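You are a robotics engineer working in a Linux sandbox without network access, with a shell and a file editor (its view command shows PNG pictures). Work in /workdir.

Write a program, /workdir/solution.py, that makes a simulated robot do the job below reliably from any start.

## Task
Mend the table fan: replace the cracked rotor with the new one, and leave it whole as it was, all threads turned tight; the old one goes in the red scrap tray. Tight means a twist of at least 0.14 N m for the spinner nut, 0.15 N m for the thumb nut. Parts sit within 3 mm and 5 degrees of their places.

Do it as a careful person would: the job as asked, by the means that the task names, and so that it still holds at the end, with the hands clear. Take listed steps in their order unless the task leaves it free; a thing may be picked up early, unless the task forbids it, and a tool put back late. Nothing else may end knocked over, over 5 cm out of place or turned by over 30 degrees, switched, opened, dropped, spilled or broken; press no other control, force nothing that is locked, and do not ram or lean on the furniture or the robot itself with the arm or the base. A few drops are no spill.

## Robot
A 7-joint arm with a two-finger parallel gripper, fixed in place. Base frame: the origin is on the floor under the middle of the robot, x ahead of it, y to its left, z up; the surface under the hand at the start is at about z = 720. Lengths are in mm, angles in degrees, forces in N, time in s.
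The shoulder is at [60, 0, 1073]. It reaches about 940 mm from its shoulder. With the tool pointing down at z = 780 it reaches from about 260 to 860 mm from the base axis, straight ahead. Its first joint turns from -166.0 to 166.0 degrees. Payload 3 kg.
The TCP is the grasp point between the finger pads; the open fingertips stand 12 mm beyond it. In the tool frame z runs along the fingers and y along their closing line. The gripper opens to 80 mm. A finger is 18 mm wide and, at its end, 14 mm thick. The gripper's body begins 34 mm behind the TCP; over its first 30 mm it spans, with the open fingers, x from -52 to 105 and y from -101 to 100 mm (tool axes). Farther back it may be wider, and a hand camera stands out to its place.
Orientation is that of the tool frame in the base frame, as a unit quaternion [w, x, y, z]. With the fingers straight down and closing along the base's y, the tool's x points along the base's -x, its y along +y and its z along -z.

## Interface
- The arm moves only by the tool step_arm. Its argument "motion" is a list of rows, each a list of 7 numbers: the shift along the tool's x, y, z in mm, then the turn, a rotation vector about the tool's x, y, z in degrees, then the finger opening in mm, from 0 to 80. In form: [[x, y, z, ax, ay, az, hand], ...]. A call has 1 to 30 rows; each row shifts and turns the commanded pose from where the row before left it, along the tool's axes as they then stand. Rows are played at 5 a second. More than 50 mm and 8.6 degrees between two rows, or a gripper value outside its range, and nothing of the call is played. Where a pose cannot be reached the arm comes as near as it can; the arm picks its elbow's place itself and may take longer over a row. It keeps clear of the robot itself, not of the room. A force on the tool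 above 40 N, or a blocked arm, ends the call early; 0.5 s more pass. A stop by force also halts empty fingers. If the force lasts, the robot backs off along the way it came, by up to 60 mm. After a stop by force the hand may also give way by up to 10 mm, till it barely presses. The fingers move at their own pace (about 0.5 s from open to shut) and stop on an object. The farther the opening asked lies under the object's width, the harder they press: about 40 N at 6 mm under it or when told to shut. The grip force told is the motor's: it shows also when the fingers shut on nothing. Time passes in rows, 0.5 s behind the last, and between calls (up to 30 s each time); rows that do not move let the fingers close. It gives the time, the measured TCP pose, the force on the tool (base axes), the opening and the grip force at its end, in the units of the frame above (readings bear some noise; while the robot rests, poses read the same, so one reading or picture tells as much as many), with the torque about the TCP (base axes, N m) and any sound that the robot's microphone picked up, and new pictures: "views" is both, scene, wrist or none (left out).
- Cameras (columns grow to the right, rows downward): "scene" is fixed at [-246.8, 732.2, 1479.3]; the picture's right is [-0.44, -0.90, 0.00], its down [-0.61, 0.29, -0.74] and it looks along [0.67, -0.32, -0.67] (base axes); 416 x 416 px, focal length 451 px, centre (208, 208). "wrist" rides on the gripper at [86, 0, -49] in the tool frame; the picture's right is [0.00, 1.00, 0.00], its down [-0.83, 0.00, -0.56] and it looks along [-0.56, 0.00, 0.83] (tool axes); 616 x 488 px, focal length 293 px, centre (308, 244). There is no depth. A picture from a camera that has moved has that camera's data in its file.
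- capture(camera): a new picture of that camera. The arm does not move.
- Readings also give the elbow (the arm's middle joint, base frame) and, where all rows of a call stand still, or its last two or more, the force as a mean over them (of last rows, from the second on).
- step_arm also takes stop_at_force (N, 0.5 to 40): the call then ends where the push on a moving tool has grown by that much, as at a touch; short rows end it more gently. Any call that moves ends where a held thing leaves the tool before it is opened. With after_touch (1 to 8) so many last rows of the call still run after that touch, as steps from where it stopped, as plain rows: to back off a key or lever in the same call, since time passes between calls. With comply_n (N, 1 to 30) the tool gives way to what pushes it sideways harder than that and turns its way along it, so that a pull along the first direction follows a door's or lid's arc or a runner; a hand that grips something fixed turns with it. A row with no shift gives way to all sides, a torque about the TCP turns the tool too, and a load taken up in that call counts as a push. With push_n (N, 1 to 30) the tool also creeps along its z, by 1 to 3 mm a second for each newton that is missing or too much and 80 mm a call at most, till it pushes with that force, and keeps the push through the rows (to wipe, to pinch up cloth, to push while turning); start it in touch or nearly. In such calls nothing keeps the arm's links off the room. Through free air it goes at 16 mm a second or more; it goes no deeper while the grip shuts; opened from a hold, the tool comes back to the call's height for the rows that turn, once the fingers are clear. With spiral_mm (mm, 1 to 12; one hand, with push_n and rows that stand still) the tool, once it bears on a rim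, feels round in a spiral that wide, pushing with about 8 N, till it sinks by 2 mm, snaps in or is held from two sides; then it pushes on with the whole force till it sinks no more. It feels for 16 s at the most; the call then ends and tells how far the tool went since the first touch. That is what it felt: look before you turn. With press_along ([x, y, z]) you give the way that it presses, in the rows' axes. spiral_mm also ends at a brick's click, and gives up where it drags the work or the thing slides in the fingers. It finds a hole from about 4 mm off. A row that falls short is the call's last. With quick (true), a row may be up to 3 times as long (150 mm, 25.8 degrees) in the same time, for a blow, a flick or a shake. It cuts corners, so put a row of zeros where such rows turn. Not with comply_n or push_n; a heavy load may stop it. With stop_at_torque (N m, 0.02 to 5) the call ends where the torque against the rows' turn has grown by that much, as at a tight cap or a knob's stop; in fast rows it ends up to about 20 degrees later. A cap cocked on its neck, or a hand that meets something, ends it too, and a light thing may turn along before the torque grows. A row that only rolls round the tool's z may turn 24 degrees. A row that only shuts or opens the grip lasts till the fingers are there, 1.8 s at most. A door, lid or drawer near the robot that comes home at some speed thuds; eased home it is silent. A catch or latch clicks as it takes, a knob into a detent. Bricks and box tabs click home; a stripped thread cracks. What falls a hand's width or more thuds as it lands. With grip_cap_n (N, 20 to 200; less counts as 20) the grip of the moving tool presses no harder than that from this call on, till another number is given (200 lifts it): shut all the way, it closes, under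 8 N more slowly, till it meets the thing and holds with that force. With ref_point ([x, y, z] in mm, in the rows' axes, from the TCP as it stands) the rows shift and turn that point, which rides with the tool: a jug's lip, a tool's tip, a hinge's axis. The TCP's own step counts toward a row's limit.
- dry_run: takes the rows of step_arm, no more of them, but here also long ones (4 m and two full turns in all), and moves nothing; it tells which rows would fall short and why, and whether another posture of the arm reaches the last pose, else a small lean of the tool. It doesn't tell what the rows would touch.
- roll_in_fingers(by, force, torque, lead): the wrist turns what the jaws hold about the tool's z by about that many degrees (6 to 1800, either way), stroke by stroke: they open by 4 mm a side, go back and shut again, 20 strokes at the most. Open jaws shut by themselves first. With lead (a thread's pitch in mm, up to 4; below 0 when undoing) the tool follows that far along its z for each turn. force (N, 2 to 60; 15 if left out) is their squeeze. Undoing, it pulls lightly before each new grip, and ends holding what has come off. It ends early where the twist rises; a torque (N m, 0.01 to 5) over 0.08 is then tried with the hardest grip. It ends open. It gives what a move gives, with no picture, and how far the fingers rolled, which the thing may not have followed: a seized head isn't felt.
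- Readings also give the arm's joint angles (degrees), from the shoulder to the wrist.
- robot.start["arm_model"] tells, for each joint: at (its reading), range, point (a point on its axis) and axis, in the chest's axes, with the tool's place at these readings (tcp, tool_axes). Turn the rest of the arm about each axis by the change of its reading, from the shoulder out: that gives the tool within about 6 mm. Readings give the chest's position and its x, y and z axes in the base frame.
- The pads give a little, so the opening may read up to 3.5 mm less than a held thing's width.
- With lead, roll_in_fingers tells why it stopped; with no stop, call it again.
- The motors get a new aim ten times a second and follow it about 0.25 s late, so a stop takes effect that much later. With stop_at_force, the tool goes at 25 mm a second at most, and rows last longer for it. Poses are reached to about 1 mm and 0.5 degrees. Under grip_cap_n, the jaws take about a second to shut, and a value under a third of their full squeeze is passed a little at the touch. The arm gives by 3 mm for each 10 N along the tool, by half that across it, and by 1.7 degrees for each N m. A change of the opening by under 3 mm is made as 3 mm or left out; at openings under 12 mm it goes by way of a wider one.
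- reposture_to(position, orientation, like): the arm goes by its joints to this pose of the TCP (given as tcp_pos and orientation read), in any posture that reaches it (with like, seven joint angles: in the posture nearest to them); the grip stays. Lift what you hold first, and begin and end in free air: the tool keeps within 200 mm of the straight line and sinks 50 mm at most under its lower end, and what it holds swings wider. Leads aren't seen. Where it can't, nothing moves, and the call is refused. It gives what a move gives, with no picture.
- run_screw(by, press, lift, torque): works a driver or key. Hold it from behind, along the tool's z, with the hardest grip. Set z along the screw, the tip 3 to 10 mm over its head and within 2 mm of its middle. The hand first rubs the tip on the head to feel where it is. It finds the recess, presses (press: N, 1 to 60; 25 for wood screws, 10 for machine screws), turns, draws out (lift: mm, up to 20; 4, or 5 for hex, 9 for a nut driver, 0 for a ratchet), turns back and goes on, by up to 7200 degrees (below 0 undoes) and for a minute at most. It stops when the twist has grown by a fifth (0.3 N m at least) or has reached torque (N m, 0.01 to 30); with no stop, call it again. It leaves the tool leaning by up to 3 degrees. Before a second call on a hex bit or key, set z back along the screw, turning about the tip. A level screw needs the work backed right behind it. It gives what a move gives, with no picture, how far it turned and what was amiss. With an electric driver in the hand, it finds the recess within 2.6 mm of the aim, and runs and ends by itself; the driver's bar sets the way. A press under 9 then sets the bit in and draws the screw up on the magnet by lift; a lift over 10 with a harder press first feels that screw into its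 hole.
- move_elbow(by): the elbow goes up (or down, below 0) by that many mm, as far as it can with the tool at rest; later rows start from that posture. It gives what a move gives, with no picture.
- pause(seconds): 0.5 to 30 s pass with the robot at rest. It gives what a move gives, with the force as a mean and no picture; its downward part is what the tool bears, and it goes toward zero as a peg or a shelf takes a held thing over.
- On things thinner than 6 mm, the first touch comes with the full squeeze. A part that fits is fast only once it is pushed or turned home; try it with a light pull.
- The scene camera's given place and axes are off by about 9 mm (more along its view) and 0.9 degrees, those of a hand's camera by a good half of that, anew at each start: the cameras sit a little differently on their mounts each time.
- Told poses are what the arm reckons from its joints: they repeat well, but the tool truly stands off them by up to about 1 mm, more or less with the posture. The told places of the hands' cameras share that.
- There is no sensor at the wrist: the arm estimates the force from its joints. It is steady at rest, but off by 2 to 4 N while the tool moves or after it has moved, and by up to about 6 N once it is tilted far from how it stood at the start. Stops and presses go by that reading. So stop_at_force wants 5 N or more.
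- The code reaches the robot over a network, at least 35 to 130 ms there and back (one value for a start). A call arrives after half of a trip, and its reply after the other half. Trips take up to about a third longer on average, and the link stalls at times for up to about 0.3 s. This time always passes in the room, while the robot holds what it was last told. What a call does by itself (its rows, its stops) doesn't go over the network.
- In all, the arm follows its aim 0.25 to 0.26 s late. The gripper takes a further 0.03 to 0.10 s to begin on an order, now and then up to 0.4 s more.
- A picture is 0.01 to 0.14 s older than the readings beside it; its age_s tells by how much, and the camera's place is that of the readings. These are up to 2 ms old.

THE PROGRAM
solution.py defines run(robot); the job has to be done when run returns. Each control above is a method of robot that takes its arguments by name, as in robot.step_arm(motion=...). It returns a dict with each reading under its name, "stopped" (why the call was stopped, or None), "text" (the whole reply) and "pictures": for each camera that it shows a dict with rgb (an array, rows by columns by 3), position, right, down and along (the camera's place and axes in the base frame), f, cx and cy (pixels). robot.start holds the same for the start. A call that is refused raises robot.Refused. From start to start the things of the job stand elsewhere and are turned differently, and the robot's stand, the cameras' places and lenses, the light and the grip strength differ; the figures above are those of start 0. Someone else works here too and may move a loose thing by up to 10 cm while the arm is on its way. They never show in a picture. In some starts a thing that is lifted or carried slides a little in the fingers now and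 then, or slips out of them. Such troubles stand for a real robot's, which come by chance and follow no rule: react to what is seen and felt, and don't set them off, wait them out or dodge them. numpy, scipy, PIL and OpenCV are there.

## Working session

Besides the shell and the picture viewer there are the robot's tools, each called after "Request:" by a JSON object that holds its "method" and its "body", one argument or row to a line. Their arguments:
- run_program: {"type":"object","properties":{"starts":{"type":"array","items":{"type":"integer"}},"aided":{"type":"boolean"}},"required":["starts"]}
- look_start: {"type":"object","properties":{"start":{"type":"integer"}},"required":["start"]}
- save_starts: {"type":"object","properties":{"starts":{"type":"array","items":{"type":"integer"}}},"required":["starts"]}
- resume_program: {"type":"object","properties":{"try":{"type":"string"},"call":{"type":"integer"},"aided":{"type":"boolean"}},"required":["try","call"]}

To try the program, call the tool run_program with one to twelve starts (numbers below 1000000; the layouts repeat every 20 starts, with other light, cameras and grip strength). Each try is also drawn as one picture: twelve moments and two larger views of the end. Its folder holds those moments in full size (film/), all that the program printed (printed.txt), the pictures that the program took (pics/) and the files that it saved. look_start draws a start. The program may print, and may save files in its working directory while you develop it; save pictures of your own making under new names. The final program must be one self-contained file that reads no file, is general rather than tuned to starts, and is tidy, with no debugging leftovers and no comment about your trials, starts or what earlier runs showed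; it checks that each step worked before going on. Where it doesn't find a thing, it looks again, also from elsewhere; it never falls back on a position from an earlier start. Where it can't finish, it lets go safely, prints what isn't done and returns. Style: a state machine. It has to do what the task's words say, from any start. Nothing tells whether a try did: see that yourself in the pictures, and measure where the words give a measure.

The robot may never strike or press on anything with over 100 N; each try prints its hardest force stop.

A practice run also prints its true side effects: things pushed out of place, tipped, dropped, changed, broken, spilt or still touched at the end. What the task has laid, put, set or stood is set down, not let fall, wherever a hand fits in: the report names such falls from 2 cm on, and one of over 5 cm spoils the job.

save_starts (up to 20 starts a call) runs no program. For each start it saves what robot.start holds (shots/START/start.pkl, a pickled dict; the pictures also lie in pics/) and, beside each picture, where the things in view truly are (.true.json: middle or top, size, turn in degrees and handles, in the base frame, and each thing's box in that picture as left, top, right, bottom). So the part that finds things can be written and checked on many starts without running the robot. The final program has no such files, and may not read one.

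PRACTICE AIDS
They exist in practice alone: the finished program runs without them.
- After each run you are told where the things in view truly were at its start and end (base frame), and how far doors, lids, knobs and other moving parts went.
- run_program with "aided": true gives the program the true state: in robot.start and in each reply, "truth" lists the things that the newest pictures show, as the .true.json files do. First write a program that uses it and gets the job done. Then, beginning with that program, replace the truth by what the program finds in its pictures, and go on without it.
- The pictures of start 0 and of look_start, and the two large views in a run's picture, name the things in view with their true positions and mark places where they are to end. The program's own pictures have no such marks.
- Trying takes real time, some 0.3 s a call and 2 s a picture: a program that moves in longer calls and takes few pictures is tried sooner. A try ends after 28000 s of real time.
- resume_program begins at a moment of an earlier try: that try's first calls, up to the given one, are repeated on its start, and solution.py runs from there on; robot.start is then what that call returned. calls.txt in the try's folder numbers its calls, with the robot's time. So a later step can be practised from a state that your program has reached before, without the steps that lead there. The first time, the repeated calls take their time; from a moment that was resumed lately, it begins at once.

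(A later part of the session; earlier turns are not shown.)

Request:
{"method": "run_program", "body": {
  "starts": [206,1,2,7,9,12,13,17],
  "aided": true
}}

```text
start 206: the program ran to its end; ended at 768 s after 350 calls; force stops 1, the hardest at 40 N; side effects: none; picture: runs/013_start206/film.png
truly, at the start (base frame, mm): new rotor middle [377.0, 619.0, 739.0], turned 19.0 degrees; front grille middle [493.0, 379.0, 875.0], turned -45.0 degrees; spinner nut middle [484.0, 371.0, 856.0], turned -45.0 degrees; thumb nut middle [565.0, 452.0, 867.0], turned -45.0 degrees; thumb nut middle [374.0, 401.0, 867.0], turned -45.0 degrees; thumb nut middle [514.0, 261.0, 867.0], turned -45.0 degrees; cracked rotor middle [489.0, 373.0, 827.0], turned -45.0 degrees; fan scrap top [727.0, 155.0, 724.0], turned -75.0 degrees; teal table fan middle [493.0, 380.0, 794.0], turned -45.0 degrees
truly, at the end (base frame, mm): new rotor middle [377.0, 619.0, 739.0], turned 19.0 degrees; front grille middle [159.0, 563.0, 740.0], turned -45.0 degrees; spinner nut middle [249.0, 714.0, 729.0], turned 80.0 degrees; thumb nut middle [580.0, 70.0, 728.0], turned 173.0 degrees; thumb nut middle [546.0, 130.0, 728.0], turned 144.0 degrees; cracked rotor middle [488.0, 375.0, 827.0], turned -25.0 degrees; fan scrap top [727.0, 155.0, 724.0], turned -75.0 degrees; teal table fan middle [489.0, 383.0, 794.0], turned -22.0 degrees
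DROP thumb nut h13 [(array([ 0.0, -0.0,  5.0]), 0)]
#60 pick_up: injected
#75 pick_up: the thumb nut does not come off
DROP thumb nut h38 [(array([-0.0,  1.0,  5.0]), 0)]
#142 pick_up: injected
#157 pick_up: the thumb nut does not come off
DROP thumb nut h48 [(array([-0.0, -1.0,  5.0]), 0)]
#224 pick_up: injected
DROP spinner nut h21 [(array([ 0.0, -0.0,  8.0]), 0)]
#310 pick_up: injected
#324 pick_up: the spinner nut does not come off

start 1: the program ran to its end; ended at 376 s after 164 calls; force stops 0; side effects: none; picture: runs/013_start1/film.png
truly, at the start (base frame, mm): new rotor middle [32.0, 552.0, 739.0], turned 84.0 degrees; front grille middle [351.0, 379.0, 875.0], turned -45.0 degrees; spinner nut middle [343.0, 371.0, 856.0], turned -45.0 degrees; thumb nut middle [424.0, 452.0, 867.0], turned -45.0 degrees; thumb nut middle [233.0, 401.0, 867.0], turned -45.0 degrees; thumb nut middle [372.0, 261.0, 867.0], turned -45.0 degrees; cracked rotor middle [347.0, 373.0, 827.0], turned -45.0 degrees; fan scrap top [594.0, 158.0, 724.0], turned -40.0 degrees; teal table fan middle [351.0, 380.0, 794.0], turned -45.0 degrees; leaflet middle [503.0, 585.0, 853.0], turned -50.0 degrees
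truly, at the end (base frame, mm): new rotor middle [32.0, 552.0, 739.0], turned 84.0 degrees; front grille middle [348.0, 380.0, 875.0], turned -45.0 degrees; spinner nut middle [340.0, 372.0, 856.0], turned -45.0 degrees; thumb nut middle [420.0, 453.0, 867.0], turned -44.0 degrees; thumb nut middle [195.0, 570.0, 728.0], turned -35.0 degrees; thumb nut middle [371.0, 262.0, 873.0], turned -96.0 degrees; cracked rotor middle [345.0, 373.0, 827.0], turned -45.0 degrees; fan scrap top [594.0, 158.0, 724.0], turned -40.0 degrees; teal table fan middle [349.0, 380.0, 794.0], turned -45.0 degrees; red scrap tray middle [594.0, 158.0, 737.0], turned -40.0 degrees; leaflet middle [503.0, 585.0, 853.0], turned -50.0 degrees
DROP thumb nut h40 [(array([0.0, 1.0, 6.0]), 0)]
#62 pick_up: injected
DROP thumb nut h47 [(array([-0.0,  0.0,  5.0]), 0)]
#129 pick_up: injected
#144 pick_up: the thumb nut does not come off
#160 pick_up: the thumb nut does not come off
Stopped, because the thumb nut does not come off. Not done:
- the thumb nut is still to go to the table
- the thumb nut is still to go to the table
- the grille is still to go to the table
- the spinner nut is still to go to the table
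- the cracked rotor is still to go to the tray
- the new rotor is still to go to the fan
- the spinner nut is still to go to the fan
- the grille is still to go to the fan
- the thumb nut is still to go to the fan
- the thumb nut is still to go to the fan
- the thumb nut is still to go to the fan

start 2: the program ran to its end; ended at 696 s after 303 calls; force stops 0; side effects: none; picture: runs/013_start2/film.png
truly, at the start (base frame, mm): new rotor middle [247.0, 701.0, 739.0], turned -89.0 degrees; front grille middle [528.0, 485.0, 875.0], turned -45.0 degrees; spinner nut middle [520.0, 477.0, 856.0], turned -45.0 degrees; thumb nut middle [600.0, 558.0, 867.0], turned -45.0 degrees; thumb nut middle [410.0, 507.0, 867.0], turned -45.0 degrees; thumb nut middle [549.0, 367.0, 867.0], turned -45.0 degrees; cracked rotor middle [524.0, 479.0, 827.0], turned -45.0 degrees; fan scrap top [725.0, 246.0, 724.0], turned -53.0 degrees
truly, at the end (base frame, mm): new rotor middle [247.0, 701.0, 739.0], turned -89.0 degrees; front grille middle [812.0, 23.0, 740.0], turned -43.0 degrees; spinner nut middle [90.0, 734.0, 729.0], turned -178.0 degrees; thumb nut middle [335.0, 642.0, 728.0], turned -1.0 degrees; thumb nut middle [274.0, 545.0, 728.0], turned -92.0 degrees; thumb nut middle [395.0, 681.0, 728.0], turned 97.0 degrees; cracked rotor middle [523.0, 476.0, 827.0], turned -44.0 degrees; fan scrap top [725.0, 246.0, 724.0], turned -53.0 degrees
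DROP thumb nut h47 [(array([ 1.0, -0.0,  5.0]), 0)]
#62 pick_up: injected
DROP thumb nut h41 [(array([-1.0, -0.0,  5.0]), 0)]
#130 pick_up: injected
DROP thumb nut h48 [(array([-0.0,  1.0,  5.0]), 0)]
#196 pick_up: injected
#215 set_down: the part has slipped out of the fingers
DROP spinner nut h30 [(array([0.0, 0.0, 8.0]), 0)]
#279 pick_up: injected

start 7: the program ran to its end; ended at 700 s after 315 calls; force stops 0; side effects: none; picture: runs/013_start7/film.png
truly, at the start (base frame, mm): new rotor middle [56.0, 686.0, 739.0], turned -171.0 degrees; front grille middle [316.0, 415.0, 875.0], turned -45.0 degrees; spinner nut middle [308.0, 407.0, 856.0], turned -45.0 degrees; thumb nut middle [388.0, 487.0, 867.0], turned -45.0 degrees; thumb nut middle [197.0, 436.0, 867.0], turned -45.0 degrees; thumb nut middle [337.0, 296.0, 867.0], turned -45.0 degrees; cracked rotor middle [312.0, 408.0, 827.0], turned -45.0 degrees; fan scrap top [494.0, 199.0, 724.0], turned -28.0 degrees; teal table fan middle [316.0, 415.0, 794.0], turned -45.0 degrees; red scrap tray middle [494.0, 199.0, 737.0], turned -28.0 degrees; leaflet middle [554.0, 614.0, 853.0], turned -45.0 degrees
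truly, at the end (base frame, mm): new rotor middle [56.0, 686.0, 739.0], turned -171.0 degrees; spinner nut middle [105.0, 540.0, 729.0], turned 58.0 degrees; thumb nut middle [210.0, 645.0, 728.0], turned -162.0 degrees; thumb nut middle [39.0, 495.0, 728.0], turned -100.0 degrees; thumb nut middle [-20.0, 556.0, 728.0], turned -98.0 degrees; cracked rotor middle [310.0, 409.0, 827.0], turned -43.0 degrees; teal table fan middle [314.0, 416.0, 794.0], turned -42.0 degrees; leaflet middle [554.0, 614.0, 853.0], turned -45.0 degrees
DROP thumb nut h46 [(array([ 0.0, -0.0,  5.0]), 0)]
#62 pick_up: injected
DROP thumb nut h11 [(array([-0.0,  1.0,  5.0]), 0)]
#127 pick_up: injected
DROP thumb nut h15 [(array([ 0.0, -1.0,  5.0]), 0)]
#193 pick_up: injected
DROP spinner nut h39 [(array([ 1.0, -0.0,  8.0]), 0)]
#277 pick_up: injected
#290 pick_up: the spinner nut does not come off

start 9: the program ran to its end; ended at 594 s after 269 calls; force stops 0; side effects: none; picture: runs/013_start9/film.png
truly, at the start (base frame, mm): new rotor middle [129.0, 598.0, 739.0], turned 58.0 degrees; front grille middle [422.0, 379.0, 875.0], turned -45.0 degrees; spinner nut middle [414.0, 371.0, 856.0], turned -45.0 degrees; thumb nut middle [494.0, 452.0, 867.0], turned -45.0 degrees; thumb nut middle [304.0, 401.0, 867.0], turned -45.0 degrees; thumb nut middle [443.0, 261.0, 867.0], turned -45.0 degrees; cracked rotor middle [418.0, 373.0, 827.0], turned -45.0 degrees; fan scrap top [747.0, 235.0, 724.0], turned -27.0 degrees
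truly, at the end (base frame, mm): new rotor middle [129.0, 598.0, 739.0], turned 58.0 degrees; front grille middle [419.0, 379.0, 875.0], turned -43.0 degrees; thumb nut middle [554.0, 151.0, 731.0], turned -133.0 degrees; thumb nut middle [481.0, 125.0, 728.0], turned -151.0 degrees; thumb nut middle [170.0, 441.0, 728.0], turned 90.0 degrees; cracked rotor middle [416.0, 372.0, 827.0], turned -44.0 degrees; fan scrap top [747.0, 235.0, 724.0], turned -27.0 degrees; red scrap tray middle [747.0, 235.0, 737.0], turned -27.0 degrees
DROP thumb nut h28 [(array([-0.0,  0.0,  6.0]), 0)]
#63 pick_up: injected
DROP thumb nut h32 [(array([-1.0, -0.0,  5.0]), 0)]
#131 pick_up: injected
#146 pick_up: the thumb nut does not come off
DROP thumb nut h15 [(array([ 0.0, -0.0,  6.0]), 0)]
#213 pick_up: injected
#234 set_down: the part has slipped out of the fingers
#267 search: the thumb nut is not in sight
Stopped, because the thumb nut is not in sight. Not done:
- the thumb nut is still to go to the table
- the grille is still to go to the table
- the spinner nut is still to go to the table
- the cracked rotor is still to go to the tray
- the new rotor is still to go to the fan
- the spinner nut is still to go to the fan
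- the grille is still to go to the fan
- the thumb nut is still to go to the fan
- the thumb nut is still to go to the fan
- the thumb nut is still to go to the fan

start 12: the program ran to its end; ended at 403 s after 167 calls; force stops 0; side effects: none; picture: runs/013_start12/film.png
truly, at the start (base frame, mm): new rotor middle [212.0, 678.0, 739.0], turned -39.0 degrees; front grille middle [422.0, 521.0, 875.0], turned -45.0 degrees; spinner nut middle [414.0, 513.0, 856.0], turned -45.0 degrees; thumb nut middle [494.0, 593.0, 867.0], turned -45.0 degrees; thumb nut middle [304.0, 542.0, 867.0], turned -45.0 degrees; thumb nut middle [443.0, 403.0, 867.0], turned -45.0 degrees; cracked rotor middle [418.0, 514.0, 827.0], turned -45.0 degrees; fan scrap top [654.0, 349.0, 724.0], turned -27.0 degrees
truly, at the end (base frame, mm): new rotor middle [212.0, 678.0, 739.0], turned -39.0 degrees; front grille middle [418.0, 521.0, 875.0], turned -44.0 degrees; thumb nut middle [489.0, 595.0, 867.0], turned -44.0 degrees; thumb nut middle [545.0, 200.0, 728.0], turned -92.0 degrees; thumb nut middle [439.0, 413.0, 871.0], turned -149.0 degrees; cracked rotor middle [415.0, 514.0, 827.0], turned -45.0 degrees; fan scrap top [654.0, 349.0, 724.0], turned -27.0 degrees; red scrap tray middle [654.0, 349.0, 737.0], turned -27.0 degrees; teal table fan middle [418.0, 522.0, 794.0], turned -44.0 degrees
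DROP thumb nut h39 [(array([-0.0, -0.0,  5.0]), 0)]
#62 pick_up: injected
DROP thumb nut h22 [(array([-10.0,   1.0,  -6.0]), 46)]
#130 pick_up: injected
#147 search: the thumb nut is not in sight
#165 search: the thumb nut is not in sight
Stopped, because the thumb nut is not in sight. Not done:
- the thumb nut is still to go to the table
- the thumb nut is still to go to the table
- the grille is still to go to the table
- the spinner nut is still to go to the table
- the cracked rotor is still to go to the tray
- the new rotor is still to go to the fan
- the spinner nut is still to go to the fan
- the grille is still to go to the fan
- the thumb nut is still to go to the fan
- the thumb nut is still to go to the fan
- the thumb nut is still to go to the fan

start 13: the program ran to its end; ended at 750 s after 336 calls; force stops 0; side effects: none; picture: runs/013_start13/film.png
truly, at the start (base frame, mm): new rotor middle [200.0, 596.0, 739.0], turned -51.0 degrees; front grille middle [422.0, 379.0, 875.0], turned -45.0 degrees; spinner nut middle [414.0, 371.0, 856.0], turned -45.0 degrees; thumb nut middle [494.0, 452.0, 867.0], turned -45.0 degrees; thumb nut middle [304.0, 401.0, 867.0], turned -45.0 degrees; thumb nut middle [443.0, 261.0, 867.0], turned -45.0 degrees; cracked rotor middle [418.0, 373.0, 827.0], turned -45.0 degrees; fan scrap top [576.0, 157.0, 724.0], turned -45.0 degrees; teal table fan middle [422.0, 380.0, 794.0], turned -45.0 degrees; red scrap tray middle [576.0, 157.0, 737.0], turned -45.0 degrees
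truly, at the end (base frame, mm): new rotor middle [200.0, 596.0, 739.0], turned -51.0 degrees; front grille middle [-18.0, 663.0, 740.0], turned -44.0 degrees; spinner nut middle [431.0, 423.0, 795.0], turned 136.0 degrees; thumb nut middle [720.0, 265.0, 728.0], turned -121.0 degrees; thumb nut middle [170.0, 435.0, 728.0], turned -30.0 degrees; thumb nut middle [355.0, 621.0, 728.0], turned 68.0 degrees; cracked rotor middle [418.0, 371.0, 827.0], turned -44.0 degrees; fan scrap top [576.0, 157.0, 724.0], turned -45.0 degrees; red scrap tray middle [576.0, 157.0, 737.0], turned -45.0 degrees; teal table fan middle [422.0, 379.0, 794.0], turned -44.0 degrees
DROP thumb nut h10 [(array([-0.0, -0.0,  6.0]), 0)]
#63 pick_up: injected
DROP thumb nut h8 [(array([-0.0,  1.0,  6.0]), 0)]
#129 pick_up: injected
#144 pick_up: the thumb nut does not come off
DROP thumb nut h8 [(array([ 1.0, -1.0,  6.0]), 0)]
#212 pick_up: injected
DROP spinner nut h48 [(array([ 50.0,  23.0, -72.0]), 86)]
#298 pick_up: injected
#317 search: the spinner nut is not in sight
#334 search: the spinner nut is not in sight
Stopped, because the spinner nut is not in sight. Not done:
- the spinner nut is still to go to the table
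- the cracked rotor is still to go to the tray
- the new rotor is still to go to the fan
- the spinner nut is still to go to the fan
- the grille is still to go to the fan
- the thumb nut is still to go to the fan
- the thumb nut is still to go to the fan
- the thumb nut is still to go to the fan

start 17: the program ran to its end; ended at 720 s after 335 calls; force stops 0; side effects: none; picture: runs/013_start17/film.png
truly, at the start (base frame, mm): new rotor middle [151.0, 611.0, 739.0], turned 94.0 degrees; front grille middle [422.0, 379.0, 875.0], turned -45.0 degrees; spinner nut middle [414.0, 371.0, 856.0], turned -45.0 degrees; thumb nut middle [494.0, 452.0, 867.0], turned -45.0 degrees; thumb nut middle [304.0, 401.0, 867.0], turned -45.0 degrees; thumb nut middle [443.0, 261.0, 867.0], turned -45.0 degrees; cracked rotor middle [418.0, 373.0, 827.0], turned -45.0 degrees; fan scrap top [669.0, 139.0, 724.0], turned -73.0 degrees; teal table fan middle [422.0, 380.0, 794.0], turned -45.0 degrees
truly, at the end (base frame, mm): spinner nut middle [646.0, 316.0, 729.0], turned 19.0 degrees; thumb nut middle [521.0, 65.0, 728.0], turned -166.0 degrees; thumb nut middle [155.0, 450.0, 728.0], turned 176.0 degrees; thumb nut middle [485.0, 120.0, 728.0], turned -116.0 degrees; cracked rotor middle [416.0, 371.0, 827.0], turned -43.0 degrees; fan scrap top [669.0, 139.0, 724.0], turned -73.0 degrees; red scrap tray middle [669.0, 139.0, 737.0], turned -73.0 degrees; teal table fan middle [420.0, 379.0, 794.0], turned -42.0 degrees; leaflet middle [576.0, 616.0, 853.0], turned -33.0 degrees
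DROP thumb nut h45 [(array([-1.0,  0.0,  6.0]), 0)]
#62 pick_up: injected
#77 pick_up: the thumb nut does not come off
DROP thumb nut h48 [(array([0.0, 1.0, 6.0]), 0)]
#143 pick_up: injected
DROP thumb nut h27 [(array([0.0, 1.0, 6.0]), 0)]
#209 pick_up: injected
DROP spinner nut h30 [(array([ 1.0, -1.0,  8.0]), 0)]
#297 pick_up: injected
#310 pick_up: the spinner nut does not come off
```

```bash
cd /workdir; show(){ awk -v a=$2 -v b=$3 '/^  #/{n=substr($1,2)+0} n>=a&&n<=b' runs/013_start$1/log.txt | grep -vE 'fit (best|follow_fan)' | sed -E 's/ +/ /g; s/stopped in //; s/the force on the tool //' | cut -c1-150; }; show 1 129 160; echo =====; show 9 229 235; echo ====; show 2 211 216
```

```text
 #129 320s LOOK45 [370.7 263.1 955.1 0.1 0.2 105.1] F [-0.5 -0.5 -0.3] Tz0.07 w0.0 ff28.1 T(371 263 b865 y-104 t0) 
!! pick_up: Slipped injected
BACK_OFF #129 rt1575 thumb nut UNKNOWN > TABLE
 #130 321s 1r [370.7 263.1 955.1 0.1 0.2 105.1] F [-0.5 -0.5 -0.3] Tz0.05 w29.0 ff0.0 T(371 263 b865 y-104 t0) 
CHOOSE #130 rt1578 thumb nut UNKNOWN > TABLE
SEARCH #130 rt1578 thumb nut UNKNOWN > TABLE
 #131 322s 1r [370.6 263.5 923.7 -0.5 -0.1 105.1] F [ 0.9 0.2 -0.1] Tz0.38 w60.0 ff0.0 T(371 263 b865 y-104 t0) 
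 #132 323s LOOK46 [370.6 263.4 923.9 -0.5 -0.1 105.0] F [0.9 0.1 0.0] Tz0.39 w60.0 ff0.1 T(371 263 b865 y-104 t0) 
 fit locate_on_fan nut [371.1 263.4 865.2 0.0 0.0 285.2] 0.86
 fit locate_on_fan nut [371.2 263.2 865.4 0.0 0.0 285.2] 0.86
 fit locate_on_fan nut [371.2 263.0 865.6 0.0 0.0 285.2] 0.86
CHOOSE #132 rt1584 thumb nut THREAD > TABLE
UNSCREW #132 rt1584 thumb nut THREAD > TABLE
 #133 324s LOOK47 [370.6 263.4 923.9 -0.5 -0.1 105.1] F [0.9 0.0 0.1] Tz0.4 w29.0 ff0.0 T(371 263 b865 y-104 t0) 
 #134 327s 9rf [371.9 262.6 883.9 -0.1 -0.1 105.0] F [0.1 0.6 0.9] Tz0.32 w29.0 ff0.0 T(371 263 b865 y-104 t0) 
 #135 327s LOOK48 [371.7 262.7 884.0 -0.0 -0.3 105.0] F [0.1 0.6 0.8] Tz0.31 w29.0 ff0.1 T(371 263 b865 y-104 t0) 
 = rise_on_thread 6.11
 #136 330s 6rf [371.3 262.6 883.4 0.2 0.1 57.2] F [ 0.1 -1.4 0.3] Tz0.23 w29.0 ff0.1 T(371 263 b865 y-104 t0) 
 #137 338s 30r [371.6 262.7 884.0 0.4 -0.0 57.2] F [-0.5 -0.4 -0.7] Tz-0.03 w28.5 ff0.0 T(371 263 b865 y-102 t0) 
 #138 339s LOOK49 [371.5 262.6 884.1 0.5 0.1 57.5] F [-1.6 -0.5 -0.8] Tz0.08 w28.5 ff0.1 T(371 263 b865 y-102 t0) 
 = rise_on_thread 6.13
PICK_UP #138 rt1657 thumb nut LOOSE > TABLE
 #139 341s 6rf [371.6 262.5 882.6 -0.1 0.2 105.3] F [-0.2 -1.7 -0.6] Tz-0.01 w28.5 ff0.0 T(371 263 b865 y-102 t0) 
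 #140 342s 1r [371.4 262.3 882.7 -0.3 0.4 105.1] F [-0.6 -2.0 -0.4] Tz-0.09 w20.9 ff37.0 T(371 262 b865 y-102 t0) 
 #141 343s LOOK50 [371.4 262.3 882.7 -0.3 0.4 105.0] F [-0.7 -2.0 -0.1] Tz-0.14 w20.9 ff36.6 T(371 262 b865 y-102 t0) 
 fit pick_up nut [ 0.2 -0.2 -17.1 -0.4 -0.2 180.1] 0.87
 #142 344s 4rf [371.5 262.3 882.8 -0.5 0.5 104.7] F [-0.4 -1.6 -0.1] Tz-0.1 w20.9 ff37.6 T(371 262 b865 y-102 t0) STOP row 3: changed by as much as wa
 #143 345s 1rf [371.4 262.2 882.8 -0.0 0.3 104.8] F [ 0.1 -1.4 -0.6] Tz-0.4 w20.9 ff36.8 T(371 262 b865 y-102 t0) 
 #144 346s 1r [371.3 262.3 882.8 -0.1 -0.2 105.4] F [-0.1 -1.4 -0.2] Tz0.11 w29.0 ff0.0 T(371 262 b865 y-102 t0) 
!! pick_up: Trouble the thumb nut does not come off
BACK_OFF #144 rt1706 thumb nut THREAD > TABLE
 #145 346s 1r [371.3 262.3 882.8 -0.1 -0.2 105.4] F [-0.1 -1.3 -0.2] Tz0.12 w29.0 ff0.0 T(371 262 b865 y-102 t0) 
 #146 348s 5rf [370.8 262.7 908.0 -0.2 -0.3 105.4] F [-0.2 0.8 -1.0] Tz0.12 w29.0 ff0.1 T(371 262 b865 y-102 t0) 
 #147 349s 1r [370.9 262.4 923.8 -0.1 -0.2 105.4] F [-0.8 0.2 -0.9] Tz0.01 w29.0 ff0.1 T(371 262 b865 y-102 t0) 
CHOOSE #147 rt1715 thumb nut THREAD > TABLE
UNSCREW #147 rt1715 thumb nut THREAD > TABLE
 #148 350s LOOK51 [371.0 262.5 923.6 -0.3 -0.2 105.4] F [-0.7 0.2 -0.9] Tz0.02 w29.0 ff0.0 T(371 262 b865 y-102 t0) 
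 #149 352s 8rf [371.3 263.1 883.9 0.2 0.1 105.4] F [-0.1 -0.7 -0.1] Tz0.15 w29.0 ff0.0 T(371 262 b865 y-102 t0) 
 #150 353s LOOK52 [371.3 263.1 883.9 0.2 0.1 105.4] F [ 0.0 -0.8 -0.1] Tz0.14 w29.0 ff0.2 T(371 262 b865 y-102 t0) 
 = rise_on_thread 6.21
 #151 355s 6rf [371.2 263.2 884.1 0.1 -0.2 57.2] F [ 0.7 0.7 -0.3] Tz0.05 w29.0 ff0.1 T(371 262 b865 y-102 t0) 
 #152 363s 30r [371.2 263.0 885.5 0.1 -0.1 57.1] F [-0.6 -0.2 0.2] Tz0.18 w28.5 ff0.1 T(371 262 b865 y-102 t0) 
 #153 364s LOOK53 [371.2 263.0 885.4 0.1 -0.1 57.6] F [-0.7 0.1 0.2] Tz0.16 w28.5 ff0.1 T(371 262 b865 y-102 t0) 
 = rise_on_thread 6.14
PICK_UP #153 rt1783 thumb nut LOOSE > TABLE
 #154 366s 6rf [371.5 263.2 881.7 0.0 0.0 105.5] F [-0.1 -0.6 -0.9] Tz0.21 w28.5 ff0.0 T(371 262 b865 y-102 t0) 
 #155 367s 1rf [371.0 261.0 881.7 0.0 0.0 105.4] F [ 0.6 -0.4 -1.1] Tz0.16 w28.5 ff0.1 T(371 262 b865 y-102 t0) 
 #156 368s 1r [371.1 261.0 881.6 0.2 -0.1 104.7] F [ 0.7 -0.8 -1.4] Tz0.07 w20.9 ff37.5 T(371 262 b865 y-102 t0) 
 #157 369s LOOK54 [371.1 261.0 881.6 0.2 -0.1 104.7] F [ 0.8 -0.7 -1.3] Tz0.08 w20.9 ff36.8 T(371 262 b865 y-102 t0) 
 fit pick_up nut [ 0.5 -0.1 -16.1 0.2 0.1 180.7] 0.93
 #158 370s 4rf [371.2 261.2 881.9 0.0 0.0 105.0] F [ 0.1 0.2 -1.7] Tz0.04 w20.7 ff37.3 T(371 262 b865 y-96 t0) STOP row 4: changed by as much as was a
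 #159 371s 1rf [371.0 261.0 881.7 0.0 0.0 105.0] F [ 0.1 0.2 -1.6] Tz0.05 w20.7 ff36.8 T(371 262 b865 y-96 t0) 
 #160 372s 1r [371.1 261.0 881.7 0.0 0.0 105.0] F [ 0.1 0.2 -1.7] Tz0.04 w28.8 ff0.0 T(371 262 b865 y-96 t0) 
!! pick_up: Trouble the thumb nut does not come off
GIVE_UP #160 rt1823 thumb nut THREAD > TABLE
BACK_OFF #160 rt1823 thumb nut THREAD > TABLE
=====
 #229 534s 1r [488.3 452.8 929.5 -0.2 0.1 47.1] F [ 0.9 -0.2 -0.7] Tz0.11 w22.0 ff41.6 T(489 453 b914 y-139 t0) 
 #230 535s LOOK80 [488.3 453.2 929.5 -0.2 0.1 47.1] F [ 0.9 -0.3 -0.6] Tz0.15 w22.0 ff40.8 T(489 454 b914 y-139 t0) 
CHOOSE #230 rt2414 thumb nut HAND > TABLE
SET_DOWN #230 rt2414 thumb nut HAND > TABLE
 #231 538s 7r [540.2 165.5 930.9 -0.1 -0.1 84.3] F [-0.1 0.1 -0.7] Tz0.0 w22.0 ff41.2 T(541 166 b915 y-101 t0) 
 #232 540s 4r [540.1 163.0 790.6 -0.2 -0.2 83.8] F [-0.4 0.2 -0.5] Tz-0.03 w22.0 ff40.4 T(541 164 b775 y-102 t0) 
 #233 541s LOOK81 [540.2 163.0 790.6 -0.2 -0.2 83.8] F [-0.4 0.3 -0.5] Tz-0.03 w22.0 ff41.1 T(541 164 b775 y-102 t0) 
 #234 543s 10rf [544.7 165.4 755.1 -0.1 -0.9 83.8] F [-0.2 0.1 0.7] Tz0.0 w0.0 ff29.8 T(554 151 b716 y-133 t90) STOP row 10: the held thing left the t
!! set_down: Slipped the part has slipped out of the fingers
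BACK_OFF #234 rt2444 thumb nut UNKNOWN > TABLE
 #235 544s 1r [544.9 165.5 755.5 0.0 -0.9 83.8] F [-0.6 0.1 0.6] Tz-0.05 w29.0 ff0.0 T(554 151 b716 y-133 t90) 
====
 #211 522s 3rf [596.7 557.3 896.4 0.5 0.1 46.7] F [-0.2 -0.7 0.1] Tz-0.01 w20.6 ff41.3 T(596 558 b879 y-112 t0) 
 #212 523s 1r [596.8 557.7 930.5 0.5 0.1 46.7] F [ 1.3 -0.7 -0.2] Tz0.08 w20.6 ff40.6 T(596 558 b911 y-111 t0) 
 #213 524s LOOK76 [597.1 558.0 931.2 0.6 0.0 46.7] F [-0.3 -1.2 -0.4] Tz0.09 w20.6 ff40.8 T(596 558 b911 y-111 t0) 
CHOOSE #213 rt2227 thumb nut HAND > TABLE
SET_DOWN #213 rt2227 thumb nut HAND > TABLE
 #214 525s 1r [596.9 558.2 934.2 0.6 0.0 46.7] F [-0.2 -0.2 -0.4] Tz-0.03 w20.6 ff41.0 T(596 558 b914 y-111 t0) 
 #215 528s 12r [212.5 692.3 932.7 0.1 -0.2 46.6] F [ 0.2 -1.4 0.3] Tz-0.01 w0.0 ff31.6 T(337 642 b720 y7 t176) STOP row 10: the held thing left the to
!! set_down: Slipped the part has slipped out of the fingers
BACK_OFF #215 rt2240 thumb nut UNKNOWN > TABLE
 #216 529s 1r [212.7 692.3 932.8 0.1 -0.2 46.6] F [ 0.4 -1.4 -0.3] Tz0.01 w29.0 ff0.0 T(335 642 b720 y-1 t180) 
CHOOSE #216 rt2243 thumb nut UNKNOWN > TABLE
SEARCH #216 rt2243 thumb nut UNKNOWN > TABLE
```

```bash
cd /workdir; for s in 206 1 17 9 13 7; do echo "== $s"; awk '/^[A-Z_]+ #/{st=substr($1,1,4); if(st=="UNSC"||st=="SET_") printf("\n%s ",st)} /^!!/{printf("!!%s ", $NF)} (st=="UNSC" && /(30|22)r /)||(st=="PICK" && /(4rf|11r )/){match($0,/b[0-9]+ y-?[0-9]+ t[0-9]+/); printf("%s%s%s, ", st=="PICK"?"P:":"", substr($0,RSTART+2,RLENGTH-2), /STOP/?" STOP":"")}' runs/013_start$s/log.txt | sed 's/ t0//g' | grep -v '^SET_ *$' | cut -c1-230 | head -12; echo; done
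```

```text
== 206

UNSC 60 y-85, 61 y-175, 61 y85, 62 y-18, 63 y-109, 64 y159, 64 y71, 65 y-14, 65 y-103, P:70 y-103, !!injected 
UNSC 65 y-102, P:66 y-100 STOP, !!off 
UNSC 65 y169, P:70 y169, 
UNSC 60 y-99, 61 y160, 61 y81, 62 y-5, 63 y-104, 64 y168, 64 y82, 65 y-12, 65 y-95, P:70 y-95, !!injected 
UNSC 65 y-92, P:65 y-94 STOP, !!off 
UNSC 65 y174, P:69 y174, 
UNSC 60 y-86, 61 y180, 61 y79, 62 y-14, 63 y-115, 63 y141, 64 y45, 65 y-48, 65 y-137, P:69 y-137, !!injected 
UNSC 65 y-135, P:70 y-135, 
SET_ P:60 y-45, 
UNSC 47 y-136, 48 y100, 49 y-26, 50 y-150, 51 y81, 51 y-45, 52 y-170, 53 y57, 54 y-66, P:55 y174, P:60 y174, !!injected 
UNSC P:54 y-162, P:54 y-159 STOP, !!off 

== 1

UNSC 60 y-109, 61 y160, 61 y81, 62 y5, 63 y-83, 64 y-176, 64 y94, 65 y9, 65 y-83, P:70 y-83, !!injected 
UNSC 65 y-81, P:70 y-81, 
UNSC 60 y-96, 61 y168, 61 y84, 62 y-8, 63 y-97, 64 y174, 64 y84, 65 y-10, 65 y-104, P:69 y-104, !!injected 
UNSC 65 y-102, P:65 y-102 STOP, !!off 
UNSC 65 y-102, P:65 y-96 STOP, !!off 

== 17

UNSC 60 y-92, 61 y-173, 61 y102, 62 y-3, 63 y-90, 64 y-170, 64 y86, 65 y7, 65 y-87, P:69 y-85, !!injected 
UNSC 65 y-83, P:65 y-83 STOP, !!off 
UNSC 65 y-172, P:70 y-172, 
UNSC 60 y-98, 61 y158, 61 y56, 62 y-24, 63 y-104, 64 y174, 64 y77, 65 y-28, 65 y-117, P:70 y-117, !!injected 
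UNSC 65 y-116, P:70 y-116, 
UNSC 60 y-97, 61 y-177, 61 y92, 62 y-11, 63 y-105, 64 y172, 64 y80, 65 y-18, 65 y-120, P:69 y-119, !!injected 
UNSC 65 y-117, P:69 y-113, 
SET_ P:59 y-44, 
UNSC 47 y-131, 48 y104, 49 y-23, 50 y-155, 51 y80, 51 y-43, 52 y-162, 53 y75, 54 y-47, P:55 y-167 t1, P:59 y-167 t1, !!injected 
UNSC P:54 y-163, P:54 y-163 STOP, !!off 
UNSC P:55 y77 t1, P:59 y77 t1, 

== 9

UNSC 60 y-86, 61 y178, 61 y90, 62 y8, 63 y-97, 64 y176, 64 y88, 65 y-18, 65 y-128, P:70 y-128, !!injected 
UNSC 65 y-127, P:70 y-127, 
UNSC 60 y-103, 61 y175, 61 y81, 62 y-14, 63 y-97, 64 y174, 64 y82, 65 y-13, 65 y-104, P:70 y-104, !!injected 
UNSC 65 y-103, P:65 y-103 STOP, !!off 
UNSC 65 y177, P:70 y177, 
UNSC 60 y-113, 60 y152, 61 y53, 62 y-32, 63 y-135, 63 y130, 64 y34, 65 y-58, 65 y-140, P:70 y-140, !!injected 
UNSC 65 y-138, P:70 y-139, 
SET_ !!fingers !!sight 

== 13

UNSC 60 y-98, 61 y173, 61 y84, 62 y-26, 63 y-132, 63 y130, 64 y49, 65 y-38, 65 y-124, 65 y113, P:69 y113, !!injected 
UNSC 65 y114, P:70 y114, 
UNSC 60 y-114, 61 y175, 61 y75, 62 y-24, 63 y-104, 64 y162, 64 y76, 65 y-21, 65 y-117, P:70 y-117, !!injected 
UNSC 65 y-116, P:65 y-116 STOP, !!off 
UNSC 65 y154, P:71 y154, 
UNSC 60 y-99, 61 y-180, 61 y80, 62 y-7, 63 y-92, 64 y152, 64 y58, 65 y-21, 65 y-121, P:70 y-123, !!injected 
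UNSC 65 y-121, P:70 y-121, 
SET_ P:60 y-44, 
UNSC 47 y-128, 48 y106, 49 y-20, 50 y-156, 51 y81, 51 y-41, 52 y-172, 53 y68, 54 y-56, P:55 y-176 t1, P:58 y-179 t3, !!injected !!sight !!sight 

== 7

UNSC 60 y-94, 61 y170, 61 y74, 62 y-11, 63 y-103, 64 y166, 64 y78, 65 y-21, 65 y-101, P:70 y-101, !!injected 
UNSC 65 y-100, P:70 y-100, 
UNSC 60 y-100, 61 y175, 61 y84, 62 y-10, 63 y-97, 64 y169, 64 y84, 65 y-8, 65 y-99, P:70 y-98, !!injected 
UNSC 65 y-98, P:69 y-98, 
UNSC 60 y-89, 61 y169, 61 y56, 62 y-32, 63 y-121, 63 y138, 64 y38, 65 y-44, 65 y-140, P:70 y-141, !!injected 
UNSC 65 y-138, P:70 y-138, 
SET_ P:55 y-44, P:59 y-44, P:75 y-44, 
UNSC 47 y-130, 48 y100, 49 y-27, 50 y-154, 51 y75, 51 y-53, 52 y-179, 53 y50, 54 y-71, P:55 y168, P:60 y168, !!injected 
UNSC P:54 y172, P:54 y172 STOP, !!off 
UNSC P:55 y53, P:59 y52, 
```

```bash
cd /workdir; ls; ls runs | tail -30; wc -l src/*.py; cat build.sh
```

```text
build.sh
dev
pics
runs
shots
solution.py
src
src_010
src_011
src_012
start0
tmp
011_start107
011_start108
011_start109
011_start110
011_start111
011_start112
011_start113
011_start114
011_start117
011_start118
012_start200
012_start203
012_start204
012_start205
012_start206
012_start208
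012_start210
012_start211
012_start214
012_start215
012_start216
012_start219
013_start1
013_start12
013_start13
013_start17
013_start2
013_start206
013_start7
013_start9
  560 src/a_base.py
   99 src/b_arm.py
   86 src/c_table.py
  721 src/d_job.py
 1466 total
#!/bin/sh
cd /workdir
if [ "$1" = final ]; then cat src/a_base.py src/b_arm.py src/c_table.py src/d_job.py > solution.py
else cat src/a_base.py src/b_arm.py src/c_table.py src/d_job.py dev/hook.py $1 > solution.py; fi
cat src/a_base.py src/b_arm.py src/c_table.py src/d_job.py > tmp/lib.py
python3 -m pyflakes tmp/lib.py 2>/dev/null; python3 -c "import ast;ast.parse(open('solution.py').read())"; wc -l tmp/lib.py
```

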